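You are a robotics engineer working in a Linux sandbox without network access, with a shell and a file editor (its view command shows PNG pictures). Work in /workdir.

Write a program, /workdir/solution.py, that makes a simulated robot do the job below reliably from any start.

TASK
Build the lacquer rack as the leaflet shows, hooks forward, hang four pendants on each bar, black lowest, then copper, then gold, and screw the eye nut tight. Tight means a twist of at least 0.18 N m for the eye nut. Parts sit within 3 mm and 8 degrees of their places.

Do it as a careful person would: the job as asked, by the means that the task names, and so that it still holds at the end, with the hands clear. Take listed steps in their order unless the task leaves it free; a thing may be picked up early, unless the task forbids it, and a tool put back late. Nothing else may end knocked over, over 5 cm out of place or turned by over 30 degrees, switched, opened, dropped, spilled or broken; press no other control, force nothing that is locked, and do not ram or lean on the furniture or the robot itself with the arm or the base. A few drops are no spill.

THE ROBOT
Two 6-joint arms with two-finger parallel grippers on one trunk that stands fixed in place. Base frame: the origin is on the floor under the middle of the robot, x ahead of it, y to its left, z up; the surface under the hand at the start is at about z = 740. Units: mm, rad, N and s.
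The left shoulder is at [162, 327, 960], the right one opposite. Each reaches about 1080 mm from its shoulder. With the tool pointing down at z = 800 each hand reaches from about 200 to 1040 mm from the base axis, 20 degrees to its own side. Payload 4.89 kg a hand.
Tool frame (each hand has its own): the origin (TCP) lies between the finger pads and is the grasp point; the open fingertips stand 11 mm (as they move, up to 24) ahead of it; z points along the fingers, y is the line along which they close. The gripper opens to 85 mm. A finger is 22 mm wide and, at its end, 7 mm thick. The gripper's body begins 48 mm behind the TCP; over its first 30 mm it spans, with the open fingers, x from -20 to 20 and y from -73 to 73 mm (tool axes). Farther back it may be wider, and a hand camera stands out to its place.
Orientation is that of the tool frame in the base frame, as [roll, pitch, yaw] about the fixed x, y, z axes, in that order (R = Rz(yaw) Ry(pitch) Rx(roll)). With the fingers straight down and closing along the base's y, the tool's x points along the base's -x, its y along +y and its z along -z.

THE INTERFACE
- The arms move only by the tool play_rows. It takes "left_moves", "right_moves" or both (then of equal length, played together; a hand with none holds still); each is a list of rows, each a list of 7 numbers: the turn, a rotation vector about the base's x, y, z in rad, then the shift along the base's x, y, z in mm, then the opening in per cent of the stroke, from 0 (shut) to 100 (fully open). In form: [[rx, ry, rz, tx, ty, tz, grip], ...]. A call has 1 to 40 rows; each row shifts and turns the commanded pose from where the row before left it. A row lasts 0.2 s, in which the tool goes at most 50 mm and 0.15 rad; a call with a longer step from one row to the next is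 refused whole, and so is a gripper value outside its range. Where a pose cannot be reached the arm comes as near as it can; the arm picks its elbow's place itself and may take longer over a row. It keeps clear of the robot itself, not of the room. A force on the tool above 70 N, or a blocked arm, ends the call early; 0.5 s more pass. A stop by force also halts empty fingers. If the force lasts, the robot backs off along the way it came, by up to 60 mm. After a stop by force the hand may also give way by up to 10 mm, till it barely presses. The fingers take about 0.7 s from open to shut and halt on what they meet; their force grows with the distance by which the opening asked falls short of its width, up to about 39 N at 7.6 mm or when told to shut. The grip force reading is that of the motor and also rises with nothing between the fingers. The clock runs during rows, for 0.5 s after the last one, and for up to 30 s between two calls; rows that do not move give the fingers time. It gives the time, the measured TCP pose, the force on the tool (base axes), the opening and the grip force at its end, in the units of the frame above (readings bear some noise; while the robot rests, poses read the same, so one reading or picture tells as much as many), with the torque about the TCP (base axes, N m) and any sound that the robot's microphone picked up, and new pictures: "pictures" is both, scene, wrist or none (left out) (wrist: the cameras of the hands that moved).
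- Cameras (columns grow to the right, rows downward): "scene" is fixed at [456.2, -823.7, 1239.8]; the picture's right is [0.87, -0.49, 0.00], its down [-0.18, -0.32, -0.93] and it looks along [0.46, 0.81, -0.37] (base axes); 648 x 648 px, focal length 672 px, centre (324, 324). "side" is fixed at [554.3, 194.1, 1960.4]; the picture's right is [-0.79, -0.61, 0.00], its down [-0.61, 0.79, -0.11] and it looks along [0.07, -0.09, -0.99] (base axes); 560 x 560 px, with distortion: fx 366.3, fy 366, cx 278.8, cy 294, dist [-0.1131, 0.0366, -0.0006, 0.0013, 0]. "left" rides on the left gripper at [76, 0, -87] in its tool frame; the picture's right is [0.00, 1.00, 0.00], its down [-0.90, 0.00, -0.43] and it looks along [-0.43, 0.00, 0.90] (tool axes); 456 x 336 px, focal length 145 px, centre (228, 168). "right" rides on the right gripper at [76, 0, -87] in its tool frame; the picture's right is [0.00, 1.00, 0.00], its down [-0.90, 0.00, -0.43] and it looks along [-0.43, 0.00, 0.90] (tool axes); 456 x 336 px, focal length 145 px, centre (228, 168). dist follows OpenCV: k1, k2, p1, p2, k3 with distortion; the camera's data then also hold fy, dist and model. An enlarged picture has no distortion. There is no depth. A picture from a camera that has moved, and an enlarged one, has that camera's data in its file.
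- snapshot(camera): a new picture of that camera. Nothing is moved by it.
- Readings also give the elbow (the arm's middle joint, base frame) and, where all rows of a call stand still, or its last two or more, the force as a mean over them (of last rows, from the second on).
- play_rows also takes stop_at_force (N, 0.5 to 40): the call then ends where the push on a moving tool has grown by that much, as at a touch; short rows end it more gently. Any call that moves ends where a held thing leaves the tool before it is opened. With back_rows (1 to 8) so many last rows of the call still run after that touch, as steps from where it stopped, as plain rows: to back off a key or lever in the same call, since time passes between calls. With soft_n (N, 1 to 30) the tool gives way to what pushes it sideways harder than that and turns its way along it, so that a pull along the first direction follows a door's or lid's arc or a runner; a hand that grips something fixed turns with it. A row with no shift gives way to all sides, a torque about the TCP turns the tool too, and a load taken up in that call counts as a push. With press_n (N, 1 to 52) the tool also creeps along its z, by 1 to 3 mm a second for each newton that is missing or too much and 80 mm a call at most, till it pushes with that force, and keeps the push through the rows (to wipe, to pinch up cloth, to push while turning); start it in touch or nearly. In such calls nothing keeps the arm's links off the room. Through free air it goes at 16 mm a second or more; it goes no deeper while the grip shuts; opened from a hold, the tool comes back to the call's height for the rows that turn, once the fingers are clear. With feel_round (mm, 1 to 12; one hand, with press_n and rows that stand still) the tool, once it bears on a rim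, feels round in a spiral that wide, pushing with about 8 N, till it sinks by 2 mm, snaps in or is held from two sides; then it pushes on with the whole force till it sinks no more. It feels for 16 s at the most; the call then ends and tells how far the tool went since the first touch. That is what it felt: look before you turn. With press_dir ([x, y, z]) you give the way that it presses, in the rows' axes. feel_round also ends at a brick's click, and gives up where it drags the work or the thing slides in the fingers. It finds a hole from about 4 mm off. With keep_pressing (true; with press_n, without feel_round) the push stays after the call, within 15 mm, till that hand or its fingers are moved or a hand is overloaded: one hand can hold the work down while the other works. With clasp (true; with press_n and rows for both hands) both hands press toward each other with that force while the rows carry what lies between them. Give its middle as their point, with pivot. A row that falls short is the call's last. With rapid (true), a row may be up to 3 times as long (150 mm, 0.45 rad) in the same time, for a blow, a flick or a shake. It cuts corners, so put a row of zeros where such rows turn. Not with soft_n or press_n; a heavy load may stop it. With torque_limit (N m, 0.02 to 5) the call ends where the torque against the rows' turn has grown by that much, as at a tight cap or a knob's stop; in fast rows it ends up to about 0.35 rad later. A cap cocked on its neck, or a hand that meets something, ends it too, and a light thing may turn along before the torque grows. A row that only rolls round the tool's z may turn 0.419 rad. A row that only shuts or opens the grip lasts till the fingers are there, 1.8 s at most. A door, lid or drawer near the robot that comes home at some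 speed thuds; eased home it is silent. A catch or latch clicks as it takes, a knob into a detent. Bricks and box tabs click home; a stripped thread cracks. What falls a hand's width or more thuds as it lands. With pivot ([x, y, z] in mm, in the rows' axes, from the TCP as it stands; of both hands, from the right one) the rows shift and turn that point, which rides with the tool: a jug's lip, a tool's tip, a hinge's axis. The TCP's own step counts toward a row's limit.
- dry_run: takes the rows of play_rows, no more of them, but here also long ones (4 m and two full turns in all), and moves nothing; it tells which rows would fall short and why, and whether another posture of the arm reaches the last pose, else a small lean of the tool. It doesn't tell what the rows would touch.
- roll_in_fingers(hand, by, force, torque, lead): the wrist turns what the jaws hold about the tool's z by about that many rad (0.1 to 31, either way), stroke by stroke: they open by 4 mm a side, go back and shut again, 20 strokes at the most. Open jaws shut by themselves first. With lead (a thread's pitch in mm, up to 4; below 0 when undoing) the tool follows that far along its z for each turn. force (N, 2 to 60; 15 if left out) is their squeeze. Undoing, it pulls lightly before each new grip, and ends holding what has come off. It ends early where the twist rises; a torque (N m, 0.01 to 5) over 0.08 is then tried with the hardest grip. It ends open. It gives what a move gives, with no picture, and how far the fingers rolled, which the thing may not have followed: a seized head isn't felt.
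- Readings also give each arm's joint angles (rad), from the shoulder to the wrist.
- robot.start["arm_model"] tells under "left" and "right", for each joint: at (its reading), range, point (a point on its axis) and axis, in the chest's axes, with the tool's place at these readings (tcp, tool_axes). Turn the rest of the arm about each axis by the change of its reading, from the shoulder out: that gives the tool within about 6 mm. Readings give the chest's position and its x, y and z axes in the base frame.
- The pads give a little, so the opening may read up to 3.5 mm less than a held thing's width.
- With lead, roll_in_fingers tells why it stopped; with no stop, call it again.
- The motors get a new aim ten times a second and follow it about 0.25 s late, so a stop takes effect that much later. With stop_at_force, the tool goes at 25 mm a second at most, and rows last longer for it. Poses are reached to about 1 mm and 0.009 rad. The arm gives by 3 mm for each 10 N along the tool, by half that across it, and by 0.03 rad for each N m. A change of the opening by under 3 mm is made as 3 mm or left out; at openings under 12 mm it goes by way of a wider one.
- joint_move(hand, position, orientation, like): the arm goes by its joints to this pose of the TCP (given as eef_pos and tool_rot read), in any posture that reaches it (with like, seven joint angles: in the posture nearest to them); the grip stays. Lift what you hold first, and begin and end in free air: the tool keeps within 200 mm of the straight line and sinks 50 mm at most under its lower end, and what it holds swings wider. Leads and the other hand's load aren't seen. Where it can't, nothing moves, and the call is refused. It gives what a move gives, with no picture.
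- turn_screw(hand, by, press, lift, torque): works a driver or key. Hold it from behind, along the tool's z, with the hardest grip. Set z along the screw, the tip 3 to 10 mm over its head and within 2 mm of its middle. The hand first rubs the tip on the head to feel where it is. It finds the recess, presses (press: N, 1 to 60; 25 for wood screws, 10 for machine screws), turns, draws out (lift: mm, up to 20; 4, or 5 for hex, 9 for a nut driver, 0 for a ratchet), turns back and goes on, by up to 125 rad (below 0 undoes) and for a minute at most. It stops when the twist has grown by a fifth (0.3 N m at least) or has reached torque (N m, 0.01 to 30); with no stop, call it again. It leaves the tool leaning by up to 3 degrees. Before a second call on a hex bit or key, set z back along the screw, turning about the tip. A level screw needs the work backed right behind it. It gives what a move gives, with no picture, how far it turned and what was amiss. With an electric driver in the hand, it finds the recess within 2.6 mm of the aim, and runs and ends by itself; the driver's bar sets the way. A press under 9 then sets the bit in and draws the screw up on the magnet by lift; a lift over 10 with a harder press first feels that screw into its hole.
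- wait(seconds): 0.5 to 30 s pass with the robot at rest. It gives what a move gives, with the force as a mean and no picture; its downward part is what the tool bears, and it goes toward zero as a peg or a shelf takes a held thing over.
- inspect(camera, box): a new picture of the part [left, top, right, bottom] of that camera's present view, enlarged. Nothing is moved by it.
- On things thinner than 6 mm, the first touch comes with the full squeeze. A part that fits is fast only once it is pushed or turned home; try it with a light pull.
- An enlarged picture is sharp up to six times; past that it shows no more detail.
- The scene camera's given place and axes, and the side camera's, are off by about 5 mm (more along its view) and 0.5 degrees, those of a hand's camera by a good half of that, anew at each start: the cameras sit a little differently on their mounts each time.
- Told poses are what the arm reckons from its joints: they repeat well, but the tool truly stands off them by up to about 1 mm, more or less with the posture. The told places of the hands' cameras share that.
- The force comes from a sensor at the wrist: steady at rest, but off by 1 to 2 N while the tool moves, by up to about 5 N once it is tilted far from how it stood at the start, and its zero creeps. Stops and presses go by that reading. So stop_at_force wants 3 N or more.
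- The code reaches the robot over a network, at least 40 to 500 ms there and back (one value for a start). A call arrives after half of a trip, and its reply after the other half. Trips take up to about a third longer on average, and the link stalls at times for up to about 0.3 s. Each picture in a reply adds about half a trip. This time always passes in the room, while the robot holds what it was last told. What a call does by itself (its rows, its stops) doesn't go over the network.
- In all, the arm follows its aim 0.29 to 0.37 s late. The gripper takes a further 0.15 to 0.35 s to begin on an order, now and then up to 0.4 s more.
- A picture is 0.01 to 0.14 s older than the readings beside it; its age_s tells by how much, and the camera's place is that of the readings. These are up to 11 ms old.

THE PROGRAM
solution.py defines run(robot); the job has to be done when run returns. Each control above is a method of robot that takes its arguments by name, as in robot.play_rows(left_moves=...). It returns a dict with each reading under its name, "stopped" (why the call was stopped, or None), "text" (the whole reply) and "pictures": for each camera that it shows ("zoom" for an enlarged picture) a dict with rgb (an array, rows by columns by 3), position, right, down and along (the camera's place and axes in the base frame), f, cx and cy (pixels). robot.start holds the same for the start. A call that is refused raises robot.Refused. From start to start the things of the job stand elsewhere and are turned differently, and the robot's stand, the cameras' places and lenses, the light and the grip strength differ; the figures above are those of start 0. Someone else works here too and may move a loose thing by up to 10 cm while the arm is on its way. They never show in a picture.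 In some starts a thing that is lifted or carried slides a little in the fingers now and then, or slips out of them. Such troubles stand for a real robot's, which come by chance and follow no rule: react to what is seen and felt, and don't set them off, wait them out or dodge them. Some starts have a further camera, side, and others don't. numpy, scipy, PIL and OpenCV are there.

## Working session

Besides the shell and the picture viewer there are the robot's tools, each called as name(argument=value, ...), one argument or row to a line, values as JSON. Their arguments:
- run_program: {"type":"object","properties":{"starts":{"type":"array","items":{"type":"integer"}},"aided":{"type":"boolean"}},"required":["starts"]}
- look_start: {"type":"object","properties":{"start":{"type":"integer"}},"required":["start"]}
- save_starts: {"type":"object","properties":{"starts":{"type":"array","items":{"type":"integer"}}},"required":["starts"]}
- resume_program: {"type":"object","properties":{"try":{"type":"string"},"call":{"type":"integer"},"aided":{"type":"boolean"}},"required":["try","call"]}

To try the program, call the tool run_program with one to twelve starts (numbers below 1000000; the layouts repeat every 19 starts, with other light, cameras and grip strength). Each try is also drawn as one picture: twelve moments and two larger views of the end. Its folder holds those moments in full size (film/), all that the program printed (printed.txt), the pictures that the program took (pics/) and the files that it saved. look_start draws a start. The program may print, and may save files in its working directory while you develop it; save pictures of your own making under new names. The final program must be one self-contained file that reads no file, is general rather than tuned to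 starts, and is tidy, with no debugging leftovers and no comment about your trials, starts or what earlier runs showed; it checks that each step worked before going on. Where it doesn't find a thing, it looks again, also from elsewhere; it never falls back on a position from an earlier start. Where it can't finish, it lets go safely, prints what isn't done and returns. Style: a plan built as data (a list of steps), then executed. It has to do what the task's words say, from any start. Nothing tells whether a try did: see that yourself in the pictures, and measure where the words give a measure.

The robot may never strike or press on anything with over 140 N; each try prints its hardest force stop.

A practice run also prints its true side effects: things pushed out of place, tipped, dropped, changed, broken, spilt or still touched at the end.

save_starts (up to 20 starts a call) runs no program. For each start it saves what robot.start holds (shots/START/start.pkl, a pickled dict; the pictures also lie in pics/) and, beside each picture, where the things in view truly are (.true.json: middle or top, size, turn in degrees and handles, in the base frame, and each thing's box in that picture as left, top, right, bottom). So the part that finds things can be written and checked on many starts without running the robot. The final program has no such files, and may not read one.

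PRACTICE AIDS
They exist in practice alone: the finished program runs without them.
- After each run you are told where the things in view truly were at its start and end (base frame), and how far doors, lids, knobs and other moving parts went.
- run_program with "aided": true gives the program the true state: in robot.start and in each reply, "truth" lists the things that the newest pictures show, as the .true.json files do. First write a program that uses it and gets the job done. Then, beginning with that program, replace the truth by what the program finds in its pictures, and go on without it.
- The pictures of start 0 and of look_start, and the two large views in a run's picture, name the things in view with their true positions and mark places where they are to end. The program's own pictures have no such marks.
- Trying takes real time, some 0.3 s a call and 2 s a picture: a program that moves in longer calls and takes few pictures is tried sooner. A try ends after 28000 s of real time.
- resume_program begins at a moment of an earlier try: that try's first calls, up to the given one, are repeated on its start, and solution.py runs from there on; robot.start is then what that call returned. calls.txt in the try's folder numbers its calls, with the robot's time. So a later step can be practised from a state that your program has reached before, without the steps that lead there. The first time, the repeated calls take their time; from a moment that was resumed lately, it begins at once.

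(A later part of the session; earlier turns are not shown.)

```bash
cd /workdir; cat dev/src/60_moves.py dev/src/70_arm.py
```

```text
# ---------------------------------------------------------------- grips and moves

APPROACH = 75.0
LEAST_ROOM = 1.5
STEEP_ENOUGH = -0.5   # the upward part of the fingers' direction, at most
FINISHED_RACK = Piece(box((-10, 35), (-140, 140), (0, POST_TOP))).skin(8.0)


@dataclass(eq=False)
class Grip:
    pose: Pose       # the tool in the thing's frame
    width: float     # of the thing between the pads, or None where it will turn as the fingers shut
    opening: float   # on the way in and out
    cost: float = 0.0
    sink: float = 0.0   # how much lower the fingertips feel for what the thing lies on


def grip_at(point, rotation, behind_tips, width, opening, cost=0.0, aside=0.0):
    """A grip that has a point of the thing some way behind the fingertips."""
    in_tool = vec(aside, 0, fingertip(width or 20) - behind_tips)
    return Grip(Pose(point - rotation @ in_tool, rotation), width, opening, cost)


def pinches():
    """Grips from any side on the nut as it lies; across the ring they stay above it."""
    lying = RESTS["nut"][0].pose
    grips = []
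    for yaw, lean, roll in itertools.product(range(0, 360, 15), (0, 25, 33, 38, 42, 52), (0, 180)):
        askew, R = abs(wrap(2 * yaw)) / 2, tool(yaw, lean, roll)
        lowest = max(3 * math.cos(math.radians(lean)) + 8 * math.sin(math.radians(lean)), 9 if lean == 0 else 0)
        point = lying @ vec(0, 0, 5.5)
        point[2] = max(point[2], lowest + (14 if askew > 40 else 3))
        grip = grip_at(point, R, 9 if lean == 0 else 3, None, 38 if askew < 20 else 46, askew / 10 + lean / 25)
        grips.append(Grip(lying.inverse() @ grip.pose, grip.width, grip.opening, grip.cost))
    return grips


def disc_grip(spin, lean, roll, cost):
    """A grip across a pendant that stands; `lean` is from its face."""
    return grip_at((0, 0, 0), turn(X, spin) @ tool(180, lean, roll), 4.5, 50, 60, cost, 6 if roll else -6)


def rim_grip(spin, lean, roll, cost):
    """A grip across a pendant that lies flat, with the lowest corners of the pads."""
    corner = 0 if lean == 90 else -11 * math.cos(math.radians(roll))
    grip = grip_at(turn(X, spin) @ (0.7, 0, 1), turn(X, spin) @ tool(180, lean, roll), 0, 50, 60, cost, corner)
    return replace(grip, sink=6.0)


ROLLS = (0, 180)
# For each kind: the grips that can fit it to the rack, then in levels those that can bring it to where the former work.
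GRIPS = {
    "foot": [[grip_at((0, 0, 70), tool(yaw, lean), 10, width, 36, width - 8 + (lean - 40) / 4)
              for yaw, width in ((90, 8), (-90, 8), (0, 16), (180, 16)) for lean in (40, 48)]],
    "sleeve": [[grip_at((0, 0, 36), tool(0, lean, roll), depth, 26, 42, cost)
                for lean, roll, depth, cost in ((40, 0, 10, 0), (48, 0, 10, 2), (54, 180, 10, 4), (48, 0, 3, 5), (56, 0, 4, 5))],
               [grip_at((0, 0, 36), tool(0, lean, roll), 6 - (lean == 70), 26, 38, abs(wrap(4 * lean)) / 80)
                for lean in (0, 20, 40, 54, 70, 90) for roll in ROLLS]],
    "bar": [[grip_at((0, 0, 14.5), tool(yaw, 40), 6.5, 22, 38) for yaw in (90, -90)],
            [grip_at((0, 0, 12), tool(yaw, lean, roll), 4.5 if lean else 9, 22, 36, lean / 20)
             for yaw in (90, -90) for lean in (0, 20, 40) for roll in ROLLS] +
            [grip_at((18, y, 9.5), tool(180, lean), 0, 5, 21, 5 + abs(lean - 35) / 4) for y in HOOKS[:2] for lean in (25, 35, 42)],
            [grip_at((17, y, 8.5), tool(180, lean, roll), 0, 5, 21) for y in HOOKS[:2] for lean in (135, 142) for roll in ROLLS]],
    "pendant": [[disc_grip(0, *how) for how in ((15, 0, 0), (24, 0, 3), (8, 0, 4), (17, 180, 5), (6, 180, 6), (-8, 180, 7))] +
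                [disc_grip(spin, lean, 0, 6 + abs(spin) / 10) for spin in (-24, -12, 12, 24) for lean in (15, 24)] +
                [rim_grip(spin, lean, 0, 6 + abs(spin) / 10 + (60 - lean) / 10) for spin in (0, -20, 20) for lean in (60, 50)],
                [grip(spin, lean, 0, abs(spin) / 10) for spin in (0, -8, 8)
                 for grip, lean in ((disc_grip, 15), (disc_grip, 30), (rim_grip, 48), (rim_grip, 42))],
                [disc_grip(spin, lean, roll, 1 + roll / 90) for spin in range(0, 360, 10)
                 for lean, roll in ((15, 0), (24, 0), (40, 0), (60, 0), (10, 180))] +
                [rim_grip(spin, lean, roll, 2 + (90 - lean) / 10) for spin in range(0, 360, 20)
                 for lean, roll in ((90, 0), (70, 0), (70, 180), (52, 0))]],
    "nut": [[grip_at((0, 0, 4.5), tool(90), 0, 26, 44)],
            [grip_at((0, 0, 5), tool(0, 65.6, 180), 4, 26, 46), grip_at((0, 0, 5), tool(0, 56.6), 4, 26, 46, 2)] +
            [grip_at((0, 0, 4 + lean / 6), tool(90, lean, roll), 0, 26, 44, lean / 20) for lean in (0, 20, 40) for roll in ROLLS],
            pinches()],
}
LIFT, SLOT_LIFT, FOOT_LIFT = 20.0, 55.0, 12.0
# Where the shut fingertips may bear on a thing to drag it, and how far its top is above these points.
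DRAG_SPOTS = {"pendant": (np.vstack([circle(15, count=8)[:, [2, 0, 1]], np.zeros(3)]), 2.0), "nut": ([RING_HEIGHT * Z], 0.0),
              "sleeve": ([27 * Z], 13.0), "bar": (box([0], (-75, 0, 75), [9]), 6.0)}


def backed(pose, distance):
    return pose + -distance * pose.R[:, 2]


def most_tip(kind, rest):
    """How far from a rest a thing may be let go, and still fall into it."""
    return {"nut": 13.0, "pendant": 65.0 * abs(rest[2, 0])}.get(kind, 0.0)


def suits(kind, grip, R):
    """Whether the fingers come from above, with a grip on a thing that is turned so."""
    return any((R @ twin.R @ grip.pose.R)[2, 2] <= STEEP_ENOUGH for twin in TWINS[kind])


def way_in(kind, seat):
    """The poses through which a thing comes to its seat in the rack."""
    if kind == "pendant":
        hole = ((75, 15), (44, 14.5), (33, 13), (21, 4), (20.5, -2.5))
        return [seat @ Pose(vec(forward, 0, height - EYE_HEIGHT) - HUNG) for forward, height in hole]
    return [seat + (FOOT_LIFT if kind == "foot" else TABLE + STUD_TOP + 4 - seat.p[2]) * Z, seat]


def way_out(kind, pose):
    """Where the hand goes when it has let go of a thing in the rack."""
    if kind == "pendant":
        return pose + (20 * Z - 50 * unit(pose.R[:, 2] * (1, 1, 0)))
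    return backed(pose, APPROACH)


@dataclass(eq=False)
class Move:
    thing: Thing
    hand: str
    grip: Grip
    twin: Pose           # the turn of the thing's frame that the grip refers to
    lift: float          # how far it goes straight up at first
    score: float
    target: Pose = None  # where the thing is to go
    origin: Pose = None  # where it was gripped
    held: Pose = None    # the thing in the tool's frame, once it is gripped


def strain(hand, pose):
    """A cost for postures near the arm's limits."""
    joints = arm_posture(hand, pose)[0]
    return 3 * ramp(np.minimum(joints - JOINT_LOW, JOINT_HIGH - joints), 0.5, 0).max()


class Planner:
    """Chooses hand, grip and target for one thing."""

    def __init__(self, world, thing, seat=None, rack_finished=False):
        self.world, self.thing, self.kind, self.site = world, thing, thing.kind, world.site
        self.seat = seat or thing.kind == "bar" and self.site @ Pose((PLATE_TOP + SLEEVE_LENGTH) * Z)
        self.lift = SLOT_LIFT if world.slot_of(thing) else FOOT_LIFT if thing.kind == "foot" else LIFT
        self.fitting, extra = {}, [self.site @ FINISHED_RACK] * rack_finished
        self.spaces = {hand: Space(world, hand, home(OTHER[hand]), thing, extra) for hand in HANDS}

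    def later(self):
        return Planner(self.world, self.thing, rack_finished=True)

    def pick_room(self, hand, grip, pose):
        """The room for gripping the thing at a pose, or for leaving it there."""
        at, space = pose @ grip.pose, self.spaces[hand]
        if at.R[2, 2] > STEEP_ENOUGH:
            return BLOCKED
        room = space.room(at, grip.width or 20)
        if room >= LEAST_ROOM:
            room = min(room, space.along([backed(at, APPROACH), at], grip.opening))
        if room >= LEAST_ROOM:
            room = space.room(at + self.lift * Z, grip.width or 20, limit=room)
        return room

    def picks(self, grips, pose):
        for hand, grip, twin in itertools.product(HANDS, grips, TWINS[self.kind]):
            room = self.pick_room(hand, grip, pose @ twin)
            if room >= LEAST_ROOM:
                score = min(room, 12) - grip.cost - strain(hand, pose @ twin @ grip.pose)
                yield Move(self.thing, hand, grip, twin, self.lift, score - (SIDE[hand] * pose.p[1] < 0))

    def best_picks(self, grips):
        return sorted(self.picks(grips, self.thing.pose), key=lambda move: -move.score)

    def is_boxed_in(self):
        return not any(self.best_picks(grips) for grips in GRIPS[self.kind])

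    def seatings(self, hand, grip):
        """Scores and poses of the ways to bring the thing to its seat with a grip."""
        space, seat = self.spaces[hand], self.seat
        for twin in SPINS if self.kind in ("sleeve", "nut") else SPINS[:1]:
            sliding = [self.thing.pose + FOOT_LIFT * Z] if self.kind == "foot" else []
            poses = [pose @ twin @ grip.pose for pose in sliding + way_in(self.kind, seat)]
            room = space.along(poses, grip.width)
            if room >= LEAST_ROOM:
                room = min(room, space.along([way_out(self.kind, poses[-1]), poses[-1]], grip.opening))
            if room >= LEAST_ROOM:
                facing = abs(wrap(np.degrees(chart(hand, poses[0])[5])))
                yield min(room, 12) - max(strain(hand, pose) for pose in poses) - facing / 60, seat @ twin

    def direct(self):
        """The best move that takes the thing from where it is to its seat, or None."""
        moves, seatings = [], {}
        for move in self.best_picks(GRIPS[self.kind][0]):
            key = move.hand, move.grip
            if key not in seatings:
                seatings[key] = max(self.seatings(move.hand, move.grip), key=lambda pair: pair[0], default=None)
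                if seatings[key]:
                    score, target = seatings[key]
                    way = np.linalg.norm((target.p - self.thing.pose.p)[:2])
                    moves.append(replace(move, score=move.score + score - way / 80, target=target))
        return max(moves, key=lambda move: move.score, default=None)

    def free_places(self, lie, avoid):
        """Poses on free bench that the work doesn't need, for the thing as it is turned in `lie`, the nearest first."""
        taken = [thing.pose @ thing.shape.skin for thing in self.world.things if thing is not self.thing]
        taken += [stand.pose @ Piece(STAND_AREA).skin(8.0) for stand in self.world.all("stand")]
        taken += [piece.skin(8.0) for piece in self.world.work_space.pieces]
        taken = np.vstack(taken + [thing.pose.p + Piece(turned((100, 0), (100, 9))).skin(8.0) for thing in avoid])
        away = cKDTree(thin_out(taken[:, :2], 5.0)).query(FLOOR[..., :2], distance_upper_bound=100)[0]
        away = np.minimum(away, self.world.elbow_room - 20)
        outline_ = thin_out((self.thing.shape.skin @ lie.T)[:, :2], 10.0)
        middles = FLOOR[::4, ::4][away[::4, ::4] > 30]
        places = []
        for yaw in range(0, 360, 30):
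            cells = (middles[:, None, :2] + outline_ @ turn(Z, yaw)[:2, :2].T - FLOOR[0, 0, :2]) / (3 * CELL)
            room = ndimage.map_coordinates(away, np.moveaxis(cells, -1, 0), order=0).min(1)
            cost = np.linalg.norm(middles - self.thing.pose.p, axis=1) + abs(wrap(yaw)) / 3 - 4 * np.minimum(room, 50)
            places += [(c, Pose(middle, turn(Z, yaw) @ lie)) for c, middle, r in zip(cost, middles, room) if r > 24]
        return [pose for _, pose in sorted(places, key=lambda pair: pair[0])]

    def resting(self, pose, grip=None):
        """The pose raised or lowered till the thing, or else a finger, comes down on the bench."""
        lowest = (pose @ self.thing.shape.corners)[:, 2].min()
        if grip:
            lowest = min(lowest, (pose @ grip.pose @ hand_shape(round(grip.width or 20)).corners)[:, 2].min() - 1)
        return pose + (TABLE - lowest) * Z

    def fits(self, hand, grip):
        """Whether a hand can bring the thing to its seat with a grip, as far as that is known."""
        if (hand, grip) not in self.fitting:
            self.fitting[hand, grip] = not self.seat or any(self.seatings(hand, grip))
        return self.fitting[hand, grip]

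    def useful(self, level, R):
        """The grips of a level that may serve when the thing is turned so."""
        return [grip for grip in GRIPS[self.kind][level]
                if suits(self.kind, grip, R) and (level or any(self.fits(hand, grip) for hand in HANDS))]

    def handy(self, pose, level=0, least=8):
        """Whether a grip of a level will work well on the thing at a pose, however far the rack has grown."""
        grips = self.useful(level, pose.R)
        allowance = all(grip.cost >= 4 for grip in grips)
        return any(pick.score + pick.grip.cost * allowance > least and (level or self.fits(pick.hand, pick.grip))
                   for pick in self.later.picks(grips, pose))

    def lies(self, move, level):
        """The turns in which a move can leave the thing for a grip of a level, each with the turn that it then takes."""
        rests = [levelled(self.kind, self.thing.pose @ move.twin).R] * (self.kind != "pendant")
        for rest, twin in itertools.product(RESTS[self.kind], TWINS[self.kind][:2]):
            if rest.level and all(angle((rest.pose @ twin).R[2], R[2]) > 20 for R in rests):
                rests.append((rest.pose @ twin).R)
        for rest in rests:
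            along = rest @ move.grip.pose.R[:, 2]
            lie = turn(np.cross(along, -Z) + 1e-9, np.clip(angle(along, -Z) - 45, 0, most_tip(self.kind, rest))) @ rest
            if (lie @ move.grip.pose.R)[2, 2] <= STEEP_ENOUGH and self.useful(level, rest):
                yield lie, rest

    def relocation(self, level, avoid=()):
        """A move with grips of a level to a free place, far from some things, where the level before works; or None."""
        picks = self.best_picks(GRIPS[self.kind][level])
        for move in [move for move in picks if move in [other for other in picks if other.hand == move.hand][:3]]:
            for lie, rest in self.lies(move, level - 1):
                for place in self.free_places(lie, avoid)[:1500]:
                    target = self.resting(place, move.grip)
                    if arm_posture(move.hand, target @ move.grip.pose, slack=-0.2) is None:
                        continue
                    settled = self.resting(Pose(target.p, target.R @ lie.T @ rest))
                    if self.pick_room(move.hand, move.grip, target) >= 7 and self.handy(settled, level - 1):
                        return replace(move, target=target)
        return None

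    def dragging(self):
        """A move that draws the thing over the bench into the open, or None."""
        pose, (spots, rise), touches, moves = self.thing.pose, DRAG_SPOTS[self.kind], [], []
        for spot, yaw, lean, roll in itertools.product(pose @ spots + rise * Z, range(0, 360, 15), (20, 40, 55), ROLLS):
            touch = grip_at(spot, tool(yaw, lean, roll), 0, 1, 0, np.linalg.norm(spot - pose.p) / 8, -8 if roll else 8)
            touches.append(replace(touch, pose=pose.inverse() @ touch.pose))
        for move, veer in itertools.product(self.best_picks(touches)[:60], (0, -35, 35, -70, 70)):
            at, space = pose @ move.twin @ move.grip.pose, self.spaces[move.hand]
            for shift in np.outer(np.arange(15, 140, 15), turn(Z, veer) @ unit(-at.R[:, 2] * (1, 1, 0))):
                if space.room(at + shift, 1) < LEAST_ROOM or space.distance(self.thing.shape, pose + shift + 3 * Z, 1.0) <= 0:
                    break
                end = self.resting(pose @ move.twin + shift)
                is_free = self.world.free_round(end.p[None])[0] > 25 and space.distance(self.thing.shape, end, 5.0) >= 5
                if is_free and np.linalg.norm(shift) > 30:
                    gain = min(space.tall.query(end.p + 40 * Z)[0], 110) - np.linalg.norm(shift) / 20 - abs(veer) / 5
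                    moves.append(replace(move, score=move.score + gain, target=end))
        moves.sort(key=lambda move: -move.score)
        return next((move for move in moves if self.pick_room(move.hand, move.grip, move.target) >= LEAST_ROOM), None)


# ---------------------------------------------------------------- the arms in motion

STROKE = 85.0
FINE_PIXEL, COARSE_PIXEL = 0.3, 0.42   # mm; the shapes aren't known any better, least of all a pendant's toothed rim


class Trouble(Exception):
    """A step didn't go as it should; it is tried again after a new look."""


class Replan(Exception):
    """A thing lies otherwise than was thought; the step is planned anew."""


class Arm:
    """One arm with its gripper and camera."""

    def __init__(self, robot, hand, readings):
        self.robot, self.hand, self.readings = robot, hand, readings
        self.lens = robot.start["pictures"][hand]
        self.opening, self.mount, self.calibration, self.bench = STROKE, NOMINAL_MOUNT, 0.0, None

    @property
    def pose(self):
        turned_by = Rotation.from_euler("xyz", self.readings[f"{self.hand}_tool_rot"])
        return Pose(self.readings[f"{self.hand}_eef_pos"], turned_by.as_matrix())

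    @property
    def gap(self):
        return self.readings[f"{self.hand}_finger_gap"]

    def call(self, control, **arguments):
        """Runs a control of the robot and tells why it stopped, if it did."""
        try:
            reply = getattr(self.robot, control)(**arguments)
        except self.robot.Refused as refusal:
            raise Trouble(f"{control} was refused: {refusal}") from None
        self.readings.update(reply)
        if any(words in (reply["stopped"] or "") for words in ("left the tool", "blocked")):
            raise Trouble(reply["stopped"])
        return reply["stopped"]

    def row(self, step=np.zeros(6)):
        return [*map(float, step[3:]), *map(float, step[:3]), min(100.0, 100 * self.opening / STROKE)]

    def rows(self, poses, pace=1.0, pause=True):
        """Rows that lead through poses on straight stretches."""
        rows, here = [], self.pose
        for pose in poses:
            a, b = chart(self.hand, here), chart(self.hand, pose)
            for place in np.linspace(a, b, int(rows_between(a, b) / pace) + 2)[1:]:
                rows.append(self.row(here.step_to(unchart(place))))
                here = unchart(place)
            rows += [self.row()] * pause
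        return rows

    def play(self, rows, **options):
        for first in range(0, len(rows), 40):
            if stopped := self.call("play_rows", **{f"{self.hand}_moves": rows[first:first + 40]}, **options):
                return stopped
        return None

    def go(self, poses, pace=1.0):
        """Moves through free air."""
        for way in poses, poses[-1:]:
            if stopped := self.play(self.rows(way, pace)):
                raise Trouble(f"the {self.hand} hand didn't get there: {stopped}")
            if np.linalg.norm(self.pose.p - poses[-1].p) < 8:
                return
        raise Trouble(f"the {self.hand} hand doesn't reach that far")

    def feel(self, poses, force, pace=0.25):
        """Moves gently, up to a touch."""
        return self.play(self.rows(poses, pace, pause=False), stop_at_force=force)

    def press(self, force, **options):
        """Creeps on till the tool pushes with a force."""
        return self.play([self.row()] * 5, press_n=force, **options)

    def set_opening(self, opening):
        self.opening = opening
        self.play([self.row()])

    def enlarge(self, box_):
        return self.robot.inspect(camera=self.hand, box=[int(round(edge)) for edge in box_])["pictures"]["zoom"]

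    def view(self, box_):
        return View(self.enlarge(box_), self.pose @ self.mount, self.pose, self.gap, self.bench)

    def look(self, points, margin=12.0, pixel=FINE_PIXEL):
        """A view that is enlarged round some points."""
        local = (self.pose @ self.mount).inverse() @ points
        depth = np.maximum(local[:, 2:], 20)
        pixels = np.vstack([(local[:, :2] + side * margin) / depth for side in (-1, 1)])
        pixels = np.clip(pixels * self.lens["f"] + (self.lens["cx"], self.lens["cy"]), 0, PICTURE_SIZE)
        finest = min(6.0, np.median(depth) / pixel / self.lens["f"])
        size = PICTURE_SIZE * min(1.0, max(1 / finest, *(np.ptp(pixels, axis=0) / PICTURE_SIZE)))
        corner = np.clip((pixels.min(0) + pixels.max(0) - size) / 2, 0, PICTURE_SIZE - size)
        return self.view([*corner, *(corner + size)])

    def look_at(self, thing, margin):
        return self.look(thing.pose @ thing.shape.corners, margin, COARSE_PIXEL if thing.kind == "pendant" else FINE_PIXEL)

    def calibrate(self):
        """Finds the camera's place on the hand; the fingers must be open."""
        mount, quality = calibrate_mount(self.enlarge((114, 140, 342, 308)))
        if quality > self.calibration:
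            self.mount, self.calibration = mount, quality
```

```bash
cd /workdir; sed -n 1,290p dev/src/80_job.py
```

```text
# ---------------------------------------------------------------- the job

TIGHT = 0.28
TRIES = 12
# How far a thing may be from its seat and still count as seated, in the form of `freedoms`.
PLAY = {"sleeve": dict(x=1.5, y=1.5, z=1.5), "bar": dict(x=0.7, y=0.7, z=1.5, rx=1, rz=1),
        "pendant": dict(x=1.5, y=1.5, z=2.5, rx=2, ry=3, rz=4), "nut": dict(x=0.7, y=0.7, z=3)}


class Job:
    """Carries out the steps of the plan."""

    def __init__(self, robot):
        readings = dict(robot.start)
        self.arms = {hand: Arm(robot, hand, readings) for hand in HANDS}
        self.world, self.surveys = World(), 0
        self.carrying = None   # the move whose thing is in a hand
        self.begun = {}        # kind and colour for each seat to which a thing has been taken
        self.tight = False

    # ------------------------------------------------ getting about

    def space(self, hand, without=None):
        return Space(self.world, hand, self.arms[OTHER[hand]].pose, without)

    def travel(self, arm, goal, opening=None, first=(), move=None):
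        """Takes a free way to a pose after some fixed first poses, with the thing of a move in the hand or empty."""
        gap = arm.gap if opening is None else opening
        load = move and Load(move.thing.shape, move.held)
        space, start = self.space(arm.hand, move and move.thing), (arm.pose, *first)[-1]
        way = space.route(start, goal, gap, load, TRAVEL_ROOM) or space.route(start, goal, gap, load, TRAVEL_ROOM / 3)
        if way is None:
            raise Trouble(f"there is no free way for the {arm.hand} hand")
        if opening is not None:
            arm.opening = opening
        arm.go([*first, *way])

    def park(self, hand):
        arm = self.arms[hand]
        if np.linalg.norm(arm.pose.p - home(hand).p) > 15:
            try:
                self.travel(arm, home(hand))
            except Trouble:
                self.back_out(arm)
                self.travel(arm, home(hand))

    def back_out(self, arm):
        """Feels a way out for a hand that has no planned one."""
        space, here = self.space(arm.hand), arm.pose
        shifts = [80 * (Z + X), 80 * (Z + SIDE[arm.hand] * Y), 120 * Z, -100 * here.R[:, 2]]
        arm.feel([here + max(shifts, key=lambda shift: space.along([here + shift / 4, here + shift], arm.gap))], 10)

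    def move_both(self, poses):
        rows = {hand: self.arms[hand].rows([poses[hand]]) for hand in HANDS}
        length = max(map(len, rows.values()))
        moves = {f"{hand}_moves": rows[hand] + [self.arms[hand].row()] * (length - len(rows[hand])) for hand in HANDS}
        if stopped := self.arms["left"].call("play_rows", **moves):
            raise Trouble(f"the hands didn't get to their lookouts: {stopped}")

    # ------------------------------------------------ looking

    def survey(self):
        """Views of the whole bench by both hands, from other places each time."""
        shift = LOOKOUT_SHIFTS[self.surveys % len(LOOKOUT_SHIFTS)]
        self.surveys += 1
        views = {hand: [] for hand in HANDS}
        for arm in self.arms.values():
            arm.opening = STROKE
        for place in LOOKOUTS:
            self.move_both({hand: lookout(hand, place, shift) for hand in HANDS})
            for hand, arm in self.arms.items():
                if arm.calibration < 0.75:
                    arm.calibrate()
                views[hand].append(arm.view((85, 0, 370, 210)))
        for place in LOOKOUTS[-2], LOOKOUTS[0]:
            self.move_both({hand: lookout(hand, place) for hand in HANDS})
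        for hand, arm in self.arms.items():
            arm.bench = bench_colour(views[hand])
            for view in views[hand]:
                view.camera, view.bench = view.hand_pose @ arm.mount, arm.bench
        return views["left"] + views["right"]

    def see_resting(self, arm, thing, spread=3.0):
        """Measures a thing that rests on the bench or in its slot, and tells whether it is there."""
        in_slot, others = self.world.slot_of(thing), self.world.around(thing)
        free = slot_freedoms(thing.pose) if in_slot else resting_freedoms(thing.kind, thing.pose, spread)
        views = [arm.look_at(thing, 10 + 2 * spread)]
        found = fit(thing.shape, thing.colour, thing.pose, views, free, others)
        if thing.kind == "pendant" and not in_slot:
            found = clearly_best(found, best_spin(views, thing.kind, thing.colour, found.pose, free / 2, others))
        if found.match >= FAIR_MATCH:
            thing.pose = levelled("nut", found.pose) if thing.kind == "nut" else found.pose
        return found.match >= (POOR_MATCH if thing.kind == "pendant" else FAIR_MATCH)

    def see_held(self, move):
        """Measures where a thing sits between the fingers now; it may have slid."""
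        arm, thing = self.arms[move.hand], move.thing
        if not self.holds(move):
            raise Trouble(f"the {thing.name} has left the fingers")
        thing.pose = arm.pose @ move.held
        views, others = [arm.look_at(thing, 16)], self.world.around(thing)
        free = sliding = freedoms(arm.pose.R, x=1.5, z=1.5, ry=2.5)
        if thing.kind in ROUND_AXIS:
            free = np.vstack([free, freedoms(thing.pose.R, **{"r" + ROUND_AXIS[thing.kind]: 3})])
        found = clearly_best(*(fit(thing.shape, thing.colour, thing.pose, views, scale * free, others) for scale in (1, 3)))
        if thing.kind == "pendant":
            found = clearly_best(found, best_spin(views, thing.kind, thing.colour, found.pose, sliding, others))
        if found.match >= POOR_MATCH:
            thing.pose, move.held = found.pose, arm.pose.inverse() @ found.pose

    def see_post(self, arm, thing):
        """How far the post's top stands from where it is believed to be."""
        foot = self.world.foot
        view = arm.look(foot.pose @ box((-8, 8), (-8, 8), (POST_TOP - 25, STUD_TOP)))
        others = [(other.shape, other.pose) for other in {thing, *self.world.rack} - {foot}]
        across = unit(np.cross(Z, foot.pose.p - view.camera.p))
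        free = np.array([np.r_[1.5 * across, 0, 0, 0], np.r_[0.7 * Z, 0, 0, 0]])
        found = fit(SHAPES["post"], "steel", foot.pose, [view], free, others)
        return (found.pose.p - foot.pose.p) * (1, 1, 0) * (found.match > 0.25)

    def see_seated(self, thing, seat, views, least):
        """Enters a thing in the rack if the views show it at a seat, and takes it off if they show it gone."""
        pose = self.world.foot.pose @ seat
        fitter = functools.partial(best_spin, views, "nut", "gold", pose) if thing.kind == "nut" else \
            functools.partial(fit, thing.shape, thing.colour, pose, views)
        thing.pose = pose
        found = fitter(freedoms(pose.R, **PLAY[thing.kind]), self.world.around(thing))
        thing.sure = found.match >= least or bool(thing.seat) and found.count < 40
        thing.pose, thing.seat = (found.pose, seat) if thing.sure else (pose, None)
        return thing.sure

    def examine(self, suspect):
        """Enters a thing as it lies, if one is seen at a suspect's place or can be made out from there."""
        for _ in range(3):
            thing = self.world.identify(self.view_round(suspect), suspect)
            if thing is None:
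                break
            if np.linalg.norm(thing.middle - suspect.middle) < 35:
                self.world.things.append(thing)
                return True
            suspect = thing
        return False

    def view_round(self, suspect):
        """Close views of a suspect's place from three sides."""
        world, place = self.world, vec(*suspect.middle[:2], TABLE + 22)
        others, choices = world.around(suspect), {hand: [] for hand in HANDS}
        for hand in HANDS:
            space = Space(world, hand, home(OTHER[hand]))
            for yaw, lean, distance in itertools.product(range(-150, 151, 30), (0, 15, 35), (110, 180)):
                pose = backed(Pose(place, tool(yaw, lean)), distance)
                if space.room(pose, STROKE) >= TRAVEL_ROOM:
                    eye = (pose @ NOMINAL_MOUNT).p
                    hidden = np.any([shape.hides(at, eye, place + circle(15, count=6)) for shape, at in others] + [[False] * 6], 0)
                    choices[hand].append((60 * hidden.mean() + lean / 3 + distance / 8 + abs(yaw) / 20, eye - place, pose))
        hand = max(HANDS, key=lambda hand: sum(cost < 45 for cost, *_ in choices[hand]) + 0.01 * len(choices[hand]))
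        arm, views = self.arms[hand], []
        self.park(OTHER[hand])
        for _ in range(3 if choices[hand] else 0):
            rays = [view.camera.p - place for view in views]
            *_, pose = min(choices[hand], key=lambda choice: choice[0] - min([45] + [angle(choice[1], ray) for ray in rays]))
            self.travel(arm, pose, STROKE)
            views.append(arm.look(np.vstack([place + circle(85), suspect.pose @ suspect.shape.corners])))
        return views

    def measure_rack(self, spread=2.0):
        """Measures the foot and its post from both sides."""
        foot, whole, close = self.world.foot, [], []
        for hand in sorted(HANDS, key=lambda hand: np.linalg.norm(self.arms[hand].pose.p - foot.pose.p)):
            arm, top = self.arms[hand], foot.pose @ box((-8, 8), (-8, 8), (POST_TOP - 30, STUD_TOP))
            self.park(OTHER[hand])
            self.travel(arm, backed(Pose(top.mean(0) + 45 * Z, tool(-45 * SIDE[hand], 30)), 70), 60)
            whole.append(arm.look(foot.pose @ foot.shape.corners, 10 + 2 * spread))
            close.append(arm.look(top, 10 + 2 * spread))
        stack = [(thing.shape, thing.pose) for thing in self.world.rack if thing is not foot]
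        found = fit(foot.shape, foot.colour, foot.pose, whole, freedoms(x=spread, y=spread, rz=spread / 2), stack)
        post = fit(SHAPES["post"], "steel", found.pose, close, freedoms(x=1, y=1), stack)
        if found.match < 0.5:
            raise Trouble("the foot isn't where it should be")
        self.world.shift_rack(post.pose if post.match > 0.25 else found.pose)

    def view_rack(self):
        """A view of the whole rack by each hand, from the side."""
        foot, views = self.world.foot.pose, []
        for hand in HANDS:
            arm, space = self.arms[hand], Space(self.world, hand, home(OTHER[hand]))
            yaws = sorted(range(-30, 100, 10), key=lambda yaw: abs(yaw - 45) / 100 - abs(turn(Z, -SIDE[hand] * yaw)[:, 0] @ foot.R[:, 0]))
            poses = [Pose(foot.p + turn(Z, -SIDE[hand] * yaw) @ (-120, 0, 270), tool(-SIDE[hand] * yaw, 45)) for yaw in yaws]
            if pose := next((pose for pose in poses if space.room(pose, STROKE) >= TRAVEL_ROOM), None):
                self.park(OTHER[hand])
                self.travel(arm, pose, STROKE)
                views.append(arm.look(foot @ box((0, 20), (-140, 140), (PLATE_TOP, STUD_TOP))))
        return views

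    def see_rack(self):
        """Looks at the seats where a thing may have come off, or on unchecked, and names what isn't there."""
        gone, views = [], self.view_rack() if self.begun else []
        for seat, (kind, colour) in self.begun.items():
            known = next((thing for thing in self.world.rack if thing.seat is seat), None)
            if not known or kind == "pendant" or kind == "nut" and not self.tight:
                thing = known or Thing(kind, colour, seat)
                if not self.see_seated(thing, seat, views, FAIR_MATCH):
                    gone.append(thing.name)
                elif not known:
                    self.world.things.append(thing)
        return gone

    # ------------------------------------------------ picking up and putting down

    def holds(self, move):
        gap, width = self.arms[move.hand].gap, move.grip.width
        return abs(gap - width) < 3.5 if width else gap > 4

    def approach(self, move):
        """Brings the hand before a thing and measures it. Gives the tool's pose for the grip."""
        arm, thing = self.arms[move.hand], move.thing
        self.park(OTHER[move.hand])
        thing.pose, thing.sure = thing.pose @ move.twin, False
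        planned = thing.pose
        self.travel(arm, backed(planned @ move.grip.pose, APPROACH), move.grip.opening)
        if not self.see_resting(arm, thing):
            raise Trouble(f"the {thing.name} isn't where it was")
        if thing.kind == "pendant" and angle(planned.R[:, 2], thing.pose.R[:, 2]) > 15:
            thing.sure = True
            raise Replan
        return thing.pose @ move.grip.pose

    def pick(self, move):
        arm, thing, grip = self.arms[move.hand], move.thing, move.grip
        at = self.approach(move)
        for way in [backed(at, APPROACH - 25), at], [at]:
            arm.feel(way + [at + -grip.sink * Z] * bool(grip.sink), 10)
            if arrived := np.linalg.norm(arm.pose.p - at.p) < 2.5 + grip.sink:
                arm.set_opening(0)
                break
        if not arrived or not self.holds(move):
            arm.set_opening(grip.opening)
            arm.go([backed(at, APPROACH)], 0.5)
            raise Trouble(f"the fingers missed the {thing.name}" if arrived else f"something is in the way at the {thing.name}")
        move.held = grip.pose.inverse() + (at.p - arm.pose.p) @ at.R * (1, 0, 1)
        move.origin, self.carrying = thing.pose, move

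    def carry(self, move, pose):
        arm = self.arms[move.hand]
        lift = max(0.0, move.origin.p[2] + move.lift - (arm.pose @ move.held).p[2])
        self.travel(arm, pose @ move.held.inverse(), first=[arm.pose + lift * Z] * bool(lift), move=move)

    def let_go(self, move):
        arm = self.arms[move.hand]
        move.thing.pose = arm.pose @ move.held
        arm.set_opening(move.grip.opening)
        self.carrying = None

    def set_down(self, move, pose):
        """Carries a thing to a pose on the bench or in a slot, and leaves it there."""
        arm, at = self.arms[move.hand], pose @ move.held.inverse()
        self.carry(move, pose + move.lift * Z)
        arm.feel([at + -1.5 * Z], 10)
        if arm.pose.p[2] > at.p[2] + 8:
            arm.press(8, feel_round=4, press_dir=[0, 0, -1])
        arm.go([arm.pose + 0.7 * Z])
        self.let_go(move)
        arm.go([backed(arm.pose, APPROACH)])

    def drag(self, move):
        """Presses the shut fingertips on a thing and draws it over the bench."""
        arm, at = self.arms[move.hand], self.approach(move)
        if not arm.feel([backed(at, APPROACH - 25), at + 6 * Z, at + -12 * Z], 5):
            raise Trouble(f"the fingers don't feel the {move.thing.name}")
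        way = (move.target.p - move.thing.pose.p) * (1, 1, 0)
        arm.play(arm.rows([arm.pose + way], 0.12), press_n=6, press_dir=[0, 0, -1])
        arm.go([arm.pose + 8 * Z, backed(arm.pose, APPROACH)])

    def see_moved(self, move):
        """Measures a thing that has been left on the bench."""
        arm, thing = self.arms[move.hand], move.thing
        thing.pose = move.target
        self.world.settle(thing)
        thing.sure = thing.kind != "nut" and self.see_resting(arm, thing, 4)
        if not thing.sure:
            self.world.things.remove(thing)
            if not self.examine(thing):
                raise Trouble(f"the {thing.name} didn't stay where it was put")

    def bring_nearer(self, things, seat=None):
        """Moves one of some things, or else what blocks it, to a free place where it is easier to take, if that can be done."""
        middles = cKDTree([thing.middle for thing in things])
        beside = [other for other in self.world.loose if other not in things and not self.world.slot_of(other)
```

```bash
cd /workdir; sed -n 291,560p dev/src/80_job.py
```

```text
                  and middles.query(other.pose @ other.shape.skin)[0].min() < 100]
        for group, goal, avoid in ((things, seat, ()), (beside, None, things)):
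            for level, thing in itertools.product((1, 2), sorted(group, key=lambda thing: thing.pose.p[0])):
                if level < len(GRIPS[thing.kind]) and (move := Planner(self.world, thing, goal).relocation(level, avoid)):
                    self.pick(move)
                    self.set_down(move, move.target)
                    self.see_moved(move)
                    return True
        for thing in things:
            stuck = not self.world.slot_of(thing) and Planner(self.world, thing).is_boxed_in()
            if move := stuck and Planner(replace(self.world, clutter=self.world.core), thing).dragging():
                self.drag(move)
                self.see_moved(move)
                return True
        return False

    # ------------------------------------------------ fitting things to the rack

    def aim(self, move, aside):
        """Brings a thing near the stud and measures both. Gives the tool's poses over the stud and at the seat."""
        over, seat = way_in(move.thing.kind, move.target)
        self.carry(move, over + aside)
        self.see_held(move)
        shift = self.see_post(self.arms[move.hand], move.thing)
        return (over + shift) @ move.held.inverse(), (seat + shift) @ move.held.inverse()

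    def thread(self, move):
        """Slides a sleeve or a bar down the post, or else takes it up again and tells so."""
        arm, thing = self.arms[move.hand], move.thing
        over, seat = self.aim(move, move.target.R @ (-24, 0, 6) if thing.kind == "bar" else 3 * Z)
        arm.go([over + 2 * Z], 0.4)
        here = over
        for _ in range(3):
            arm.feel([here, Pose((*here.p[:2], seat.p[2] - 3), here.R)], 15)
            if arm.pose.p[2] < min(seat.p[2] + 9, over.p[2] - 24):
                self.let_go(move)
                arm.go([way_out(thing.kind, arm.pose)])
                return True
            if arm.pose.p[2] > over.p[2] - 28:
                arm.press(10, feel_round=4, press_dir=[0, 0, -1])
            here = arm.pose + -Z
        arm.go([Pose((*arm.pose.p[:2], over.p[2] + 20), arm.pose.R)], 0.2)
        return False

    def hang(self, move):
        """Hangs a pendant on its hook, or else backs off and tells so."""
        arm, foot = self.arms[move.hand], self.world.foot.pose
        bar = min((bar for bar in self.world.rack if bar.kind == "bar"), key=lambda bar: abs(bar.pose.p[2] - move.target.p[2]))
        bar.pose = foot @ bar.seat
        hook = bar.pose.inverse() @ move.target
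        self.carry(move, way_in("pendant", move.target)[0])
        self.see_held(move)
        view = arm.look(bar.pose @ hook @ box((-25, 15), (-90, 90), (10, 26)))
        found = fit(bar.shape, bar.colour, bar.pose, [view], freedoms(bar.pose.R, rx=1.5, rz=0.5, y=0.5), self.world.around(bar))
        if found.match >= FAIR_MATCH:
            bar.pose = found.pose
        path = [pose @ move.held.inverse() for pose in way_in("pendant", Pose((bar.pose @ hook).p, move.target.R))]
        askew = angle(move.thing.pose.R[:, 2], Z)
        if askew > 35 or askew > 10 and self.space(move.hand, move.thing).along(path, move.grip.width) < 0:
            move.origin = move.origin @ Pose(R=move.target.R.T @ move.thing.pose.R)
            raise Trouble(f"the {move.thing.name} sits askew in the fingers")
        arm.feel(path[askew <= 10:], 8, 0.12)
        if np.linalg.norm(arm.pose.p - path[-1].p) > 5:
            arm.go([pose for pose in path[:0:-1] if pose.p[2] > arm.pose.p[2]] + path[:1], 0.2)
            return False
        self.let_go(move)
        arm.go([way_out("pendant", arm.pose)], 0.6)
        return True

    def screw(self, move):
        """Sets the nut on the stud and turns it down, or else takes it up again and tells so."""
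        arm = self.arms[move.hand]
        over, _ = self.aim(move, 4 * Z - 16 * (move.target @ move.held.inverse()).R[:, 0])
        arm.go([over + -2 * Z], 0.3)
        arm.press(8, feel_round=4)
        if arm.pose.p[2] > over.p[2] - 7:
            arm.go([over + 10 * Z], 0.3)
            return False
        self.wind(move)
        return True

    def wind(self, move):
        """Turns the nut till the twist rises, and lets it go."""
        arm, self.carrying = self.arms[move.hand], None
        for _ in range(8):
            if stopped := arm.call("roll_in_fingers", hand=move.hand, by=31, lead=1, torque=TIGHT, force=20):
                break
        self.let_go(move)
        self.tight = "twist" in (stopped or "") and move.thing.pose.p[2] < move.target.p[2] + 3
        arm.go([backed(arm.pose, APPROACH)])

    # ------------------------------------------------ steps

    def withdraw(self):
        """Puts back what a hand still holds, and takes both hands to where they wait."""
        if move := self.carrying:
            self.arms[move.hand].set_opening(0)
            if self.holds(move) and move.thing.kind != "foot":
                with contextlib.suppress(Trouble):
                    self.set_down(move, move.origin)
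                    move.thing.sure = bool(self.world.slot_of(move.thing))
            if self.carrying:
                self.let_go(move)
        for hand in HANDS:
            self.park(hand)
        return True

    def take_stock(self):
        """Empties the hands and finds out where everything is."""
        world = self.world
        if self.surveys:
            self.withdraw()
        views = self.survey()
        if world.is_read:
            world.follow_foot(views)
            if world.rack:
                self.measure_rack(3)
                self.see_rack()
            world.review(views)
            world.map_clutter(views)
        else:
            world.read(views)
            if world.lacking():
                views += self.survey()
                world.read(views)
            if not world.is_read:
                raise Trouble("the foot or the stands aren't in sight")
        for part in world.lacking():
            for suspect in world.suspects(views, *part):
                if part in world.lacking() and self.examine(suspect):
                    world.map_clutter(views)
        return True

    def clear_site(self):
        space = self.world.work_space
        in_the_way = [thing for thing in self.world.loose if space.distance(thing.pose @ thing.shape.skin) < 8]
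        return not (in_the_way and self.bring_nearer(in_the_way))

    def fetch_foot(self):
        """Slides the foot to the site. It is heavy, so it is held low on its post and hardly leaves the bench."""
        foot, site = self.world.foot, self.world.site
        if np.linalg.norm(foot.pose.p - site.p) < 35:
            if not foot.seat:
                self.measure_rack(8)
            foot.seat, foot.sure = Pose(), True
            return True
        move = Planner(self.world, foot, site).direct()
        if move is None:
            raise Trouble("no grip on the foot is free")
        self.pick(move)
        arm, lift = self.arms[move.hand], move.lift * Z
        there = arm.pose + (site.p - foot.pose.p)
        if stopped := arm.play(arm.rows([arm.pose + lift, there + lift], 0.17)):
            raise Trouble(f"the foot doesn't come along: {stopped}")
        arm.feel([Pose((*arm.pose.p[:2], there.p[2]), arm.pose.R)], 20)
        self.let_go(move)
        foot.pose = Pose((*foot.pose.p[:2], TABLE), site.R)
        arm.go([backed(arm.pose, APPROACH)])
        return False

    def lay_out(self):
        """Brings the parts nearer that an arm couldn't reach past the growing rack."""
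        far = [thing for thing in self.world.loose if thing.kind in ("bar", "nut")
               and not Planner(self.world, thing).handy(thing.pose, least=6)]
        return not (far and self.bring_nearer(far))

    def fit_part(self, kind, colour, seat):
        if any(thing.seat is seat for thing in self.world.things):
            return True
        loose = [thing for thing in self.world.loose if (thing.kind, thing.colour) == (kind, colour)]
        if not loose:
            raise Trouble(f"no loose {kind} is in sight")
        moves = [move for thing in loose if (move := Planner(self.world, thing, self.world.foot.pose @ seat).direct())]
        if not moves:
            if not self.bring_nearer(loose, self.world.foot.pose @ seat):
                for thing in loose:
                    thing.sure = False
                raise Trouble(f"no grip on the {loose[0].name} is free")
            return False
        move = max(moves, key=lambda move: move.score)
        thing, fitter = move.thing, {"sleeve": self.thread, "bar": self.thread, "pendant": self.hang, "nut": self.screw}[kind]
        self.pick(move)
        self.begun[seat] = kind, colour
        if not any(fitter(move) for _ in range(3)):
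            raise Trouble(f"the {thing.name} doesn't go on")
        if self.tight:
            thing.seat, thing.sure = seat, True
        elif not self.see_seated(thing, seat, [self.arms[move.hand].look_at(thing, 20)], POOR_MATCH):
            raise Trouble(f"the {thing.name} isn't seen in its place")
        return True

    def tighten(self):
        """Takes the nut on the stud again if it hasn't come tight yet."""
        if self.tight:
            return True
        nut = next(thing for thing in self.world.rack if thing.kind == "nut")
        picks = Planner(self.world, nut).best_picks(GRIPS["nut"][0])
        if not picks:
            raise Trouble("no grip on the nut is free")
        move = replace(picks[0], target=self.world.foot.pose @ nut.seat)
        self.pick(move)
        self.wind(move)
        if not self.tight:
            raise Trouble("the nut hasn't come tight")
        return True

    def check_rack(self):
        if gone := self.see_rack():
            raise Trouble(f"not seen on the rack: {', '.join(gone)}")
        return True


@dataclass(eq=False)
class Step:
    what: str
    action: object     # a method of Job; it tells whether the step is done, or has only come nearer
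    arguments: tuple = ()
    needed: bool = True   # false for a step that only makes later ones easier


def make_plan():
    plan = [Step("find the parts", Job.take_stock),
            Step("clear the foot's way", Job.clear_site, needed=False),
            Step("slide the foot within reach", Job.fetch_foot),
            Step("clear the bench round the foot", Job.clear_site, needed=False),
            Step("lay the far parts within reach", Job.lay_out, needed=False)]
    height = PLATE_TOP
    for tier, colour in enumerate(("black", "copper", "gold"), 1):
        plan.append(Step(f"sleeve {tier}", Job.fit_part, ("sleeve", "white", Pose(height * Z))))
        height += SLEEVE_LENGTH
        plan.append(Step(f"bar {tier}", Job.fit_part, ("bar", "green", Pose(height * Z))))
        plan += [Step(f"{colour} pendant {number}", Job.fit_part, ("pendant", colour, Pose(HUNG + (0, y, height))))
                 for number, y in enumerate(HOOKS, 1)]
        height += HUB_HEIGHT
    return plan + [Step("eye nut", Job.fit_part, ("nut", "gold", Pose(height * Z))), Step("tighten the nut", Job.tighten),
                   Step("check the rack", Job.check_rack), Step("hands clear", Job.withdraw)]


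def carry_out(job, plan):
    """Works through the plan, from its top again after any trouble, and gives the steps that stay undone."""
    tries, position = collections.Counter(), 0
    while position < len(plan):
        step = plan[position]
        if tries[step] >= TRIES and step.needed:
            with contextlib.suppress(Trouble):
                job.withdraw()
            break
        try:
            if tries[step] >= TRIES or step.action(job, *step.arguments):
                position += 1
                continue
        except Replan:
            pass
        except (Trouble, ValueError, LookupError) as trouble:
            print(f"{step.what}: {trouble}")
            position = 0
        tries[step] += 1
    return plan[position:]


def run(robot):
    undone = carry_out(Job(robot), make_plan())
    print("Not done: " + ", ".join(step.what for step in undone) if undone else "The rack is built.")
```

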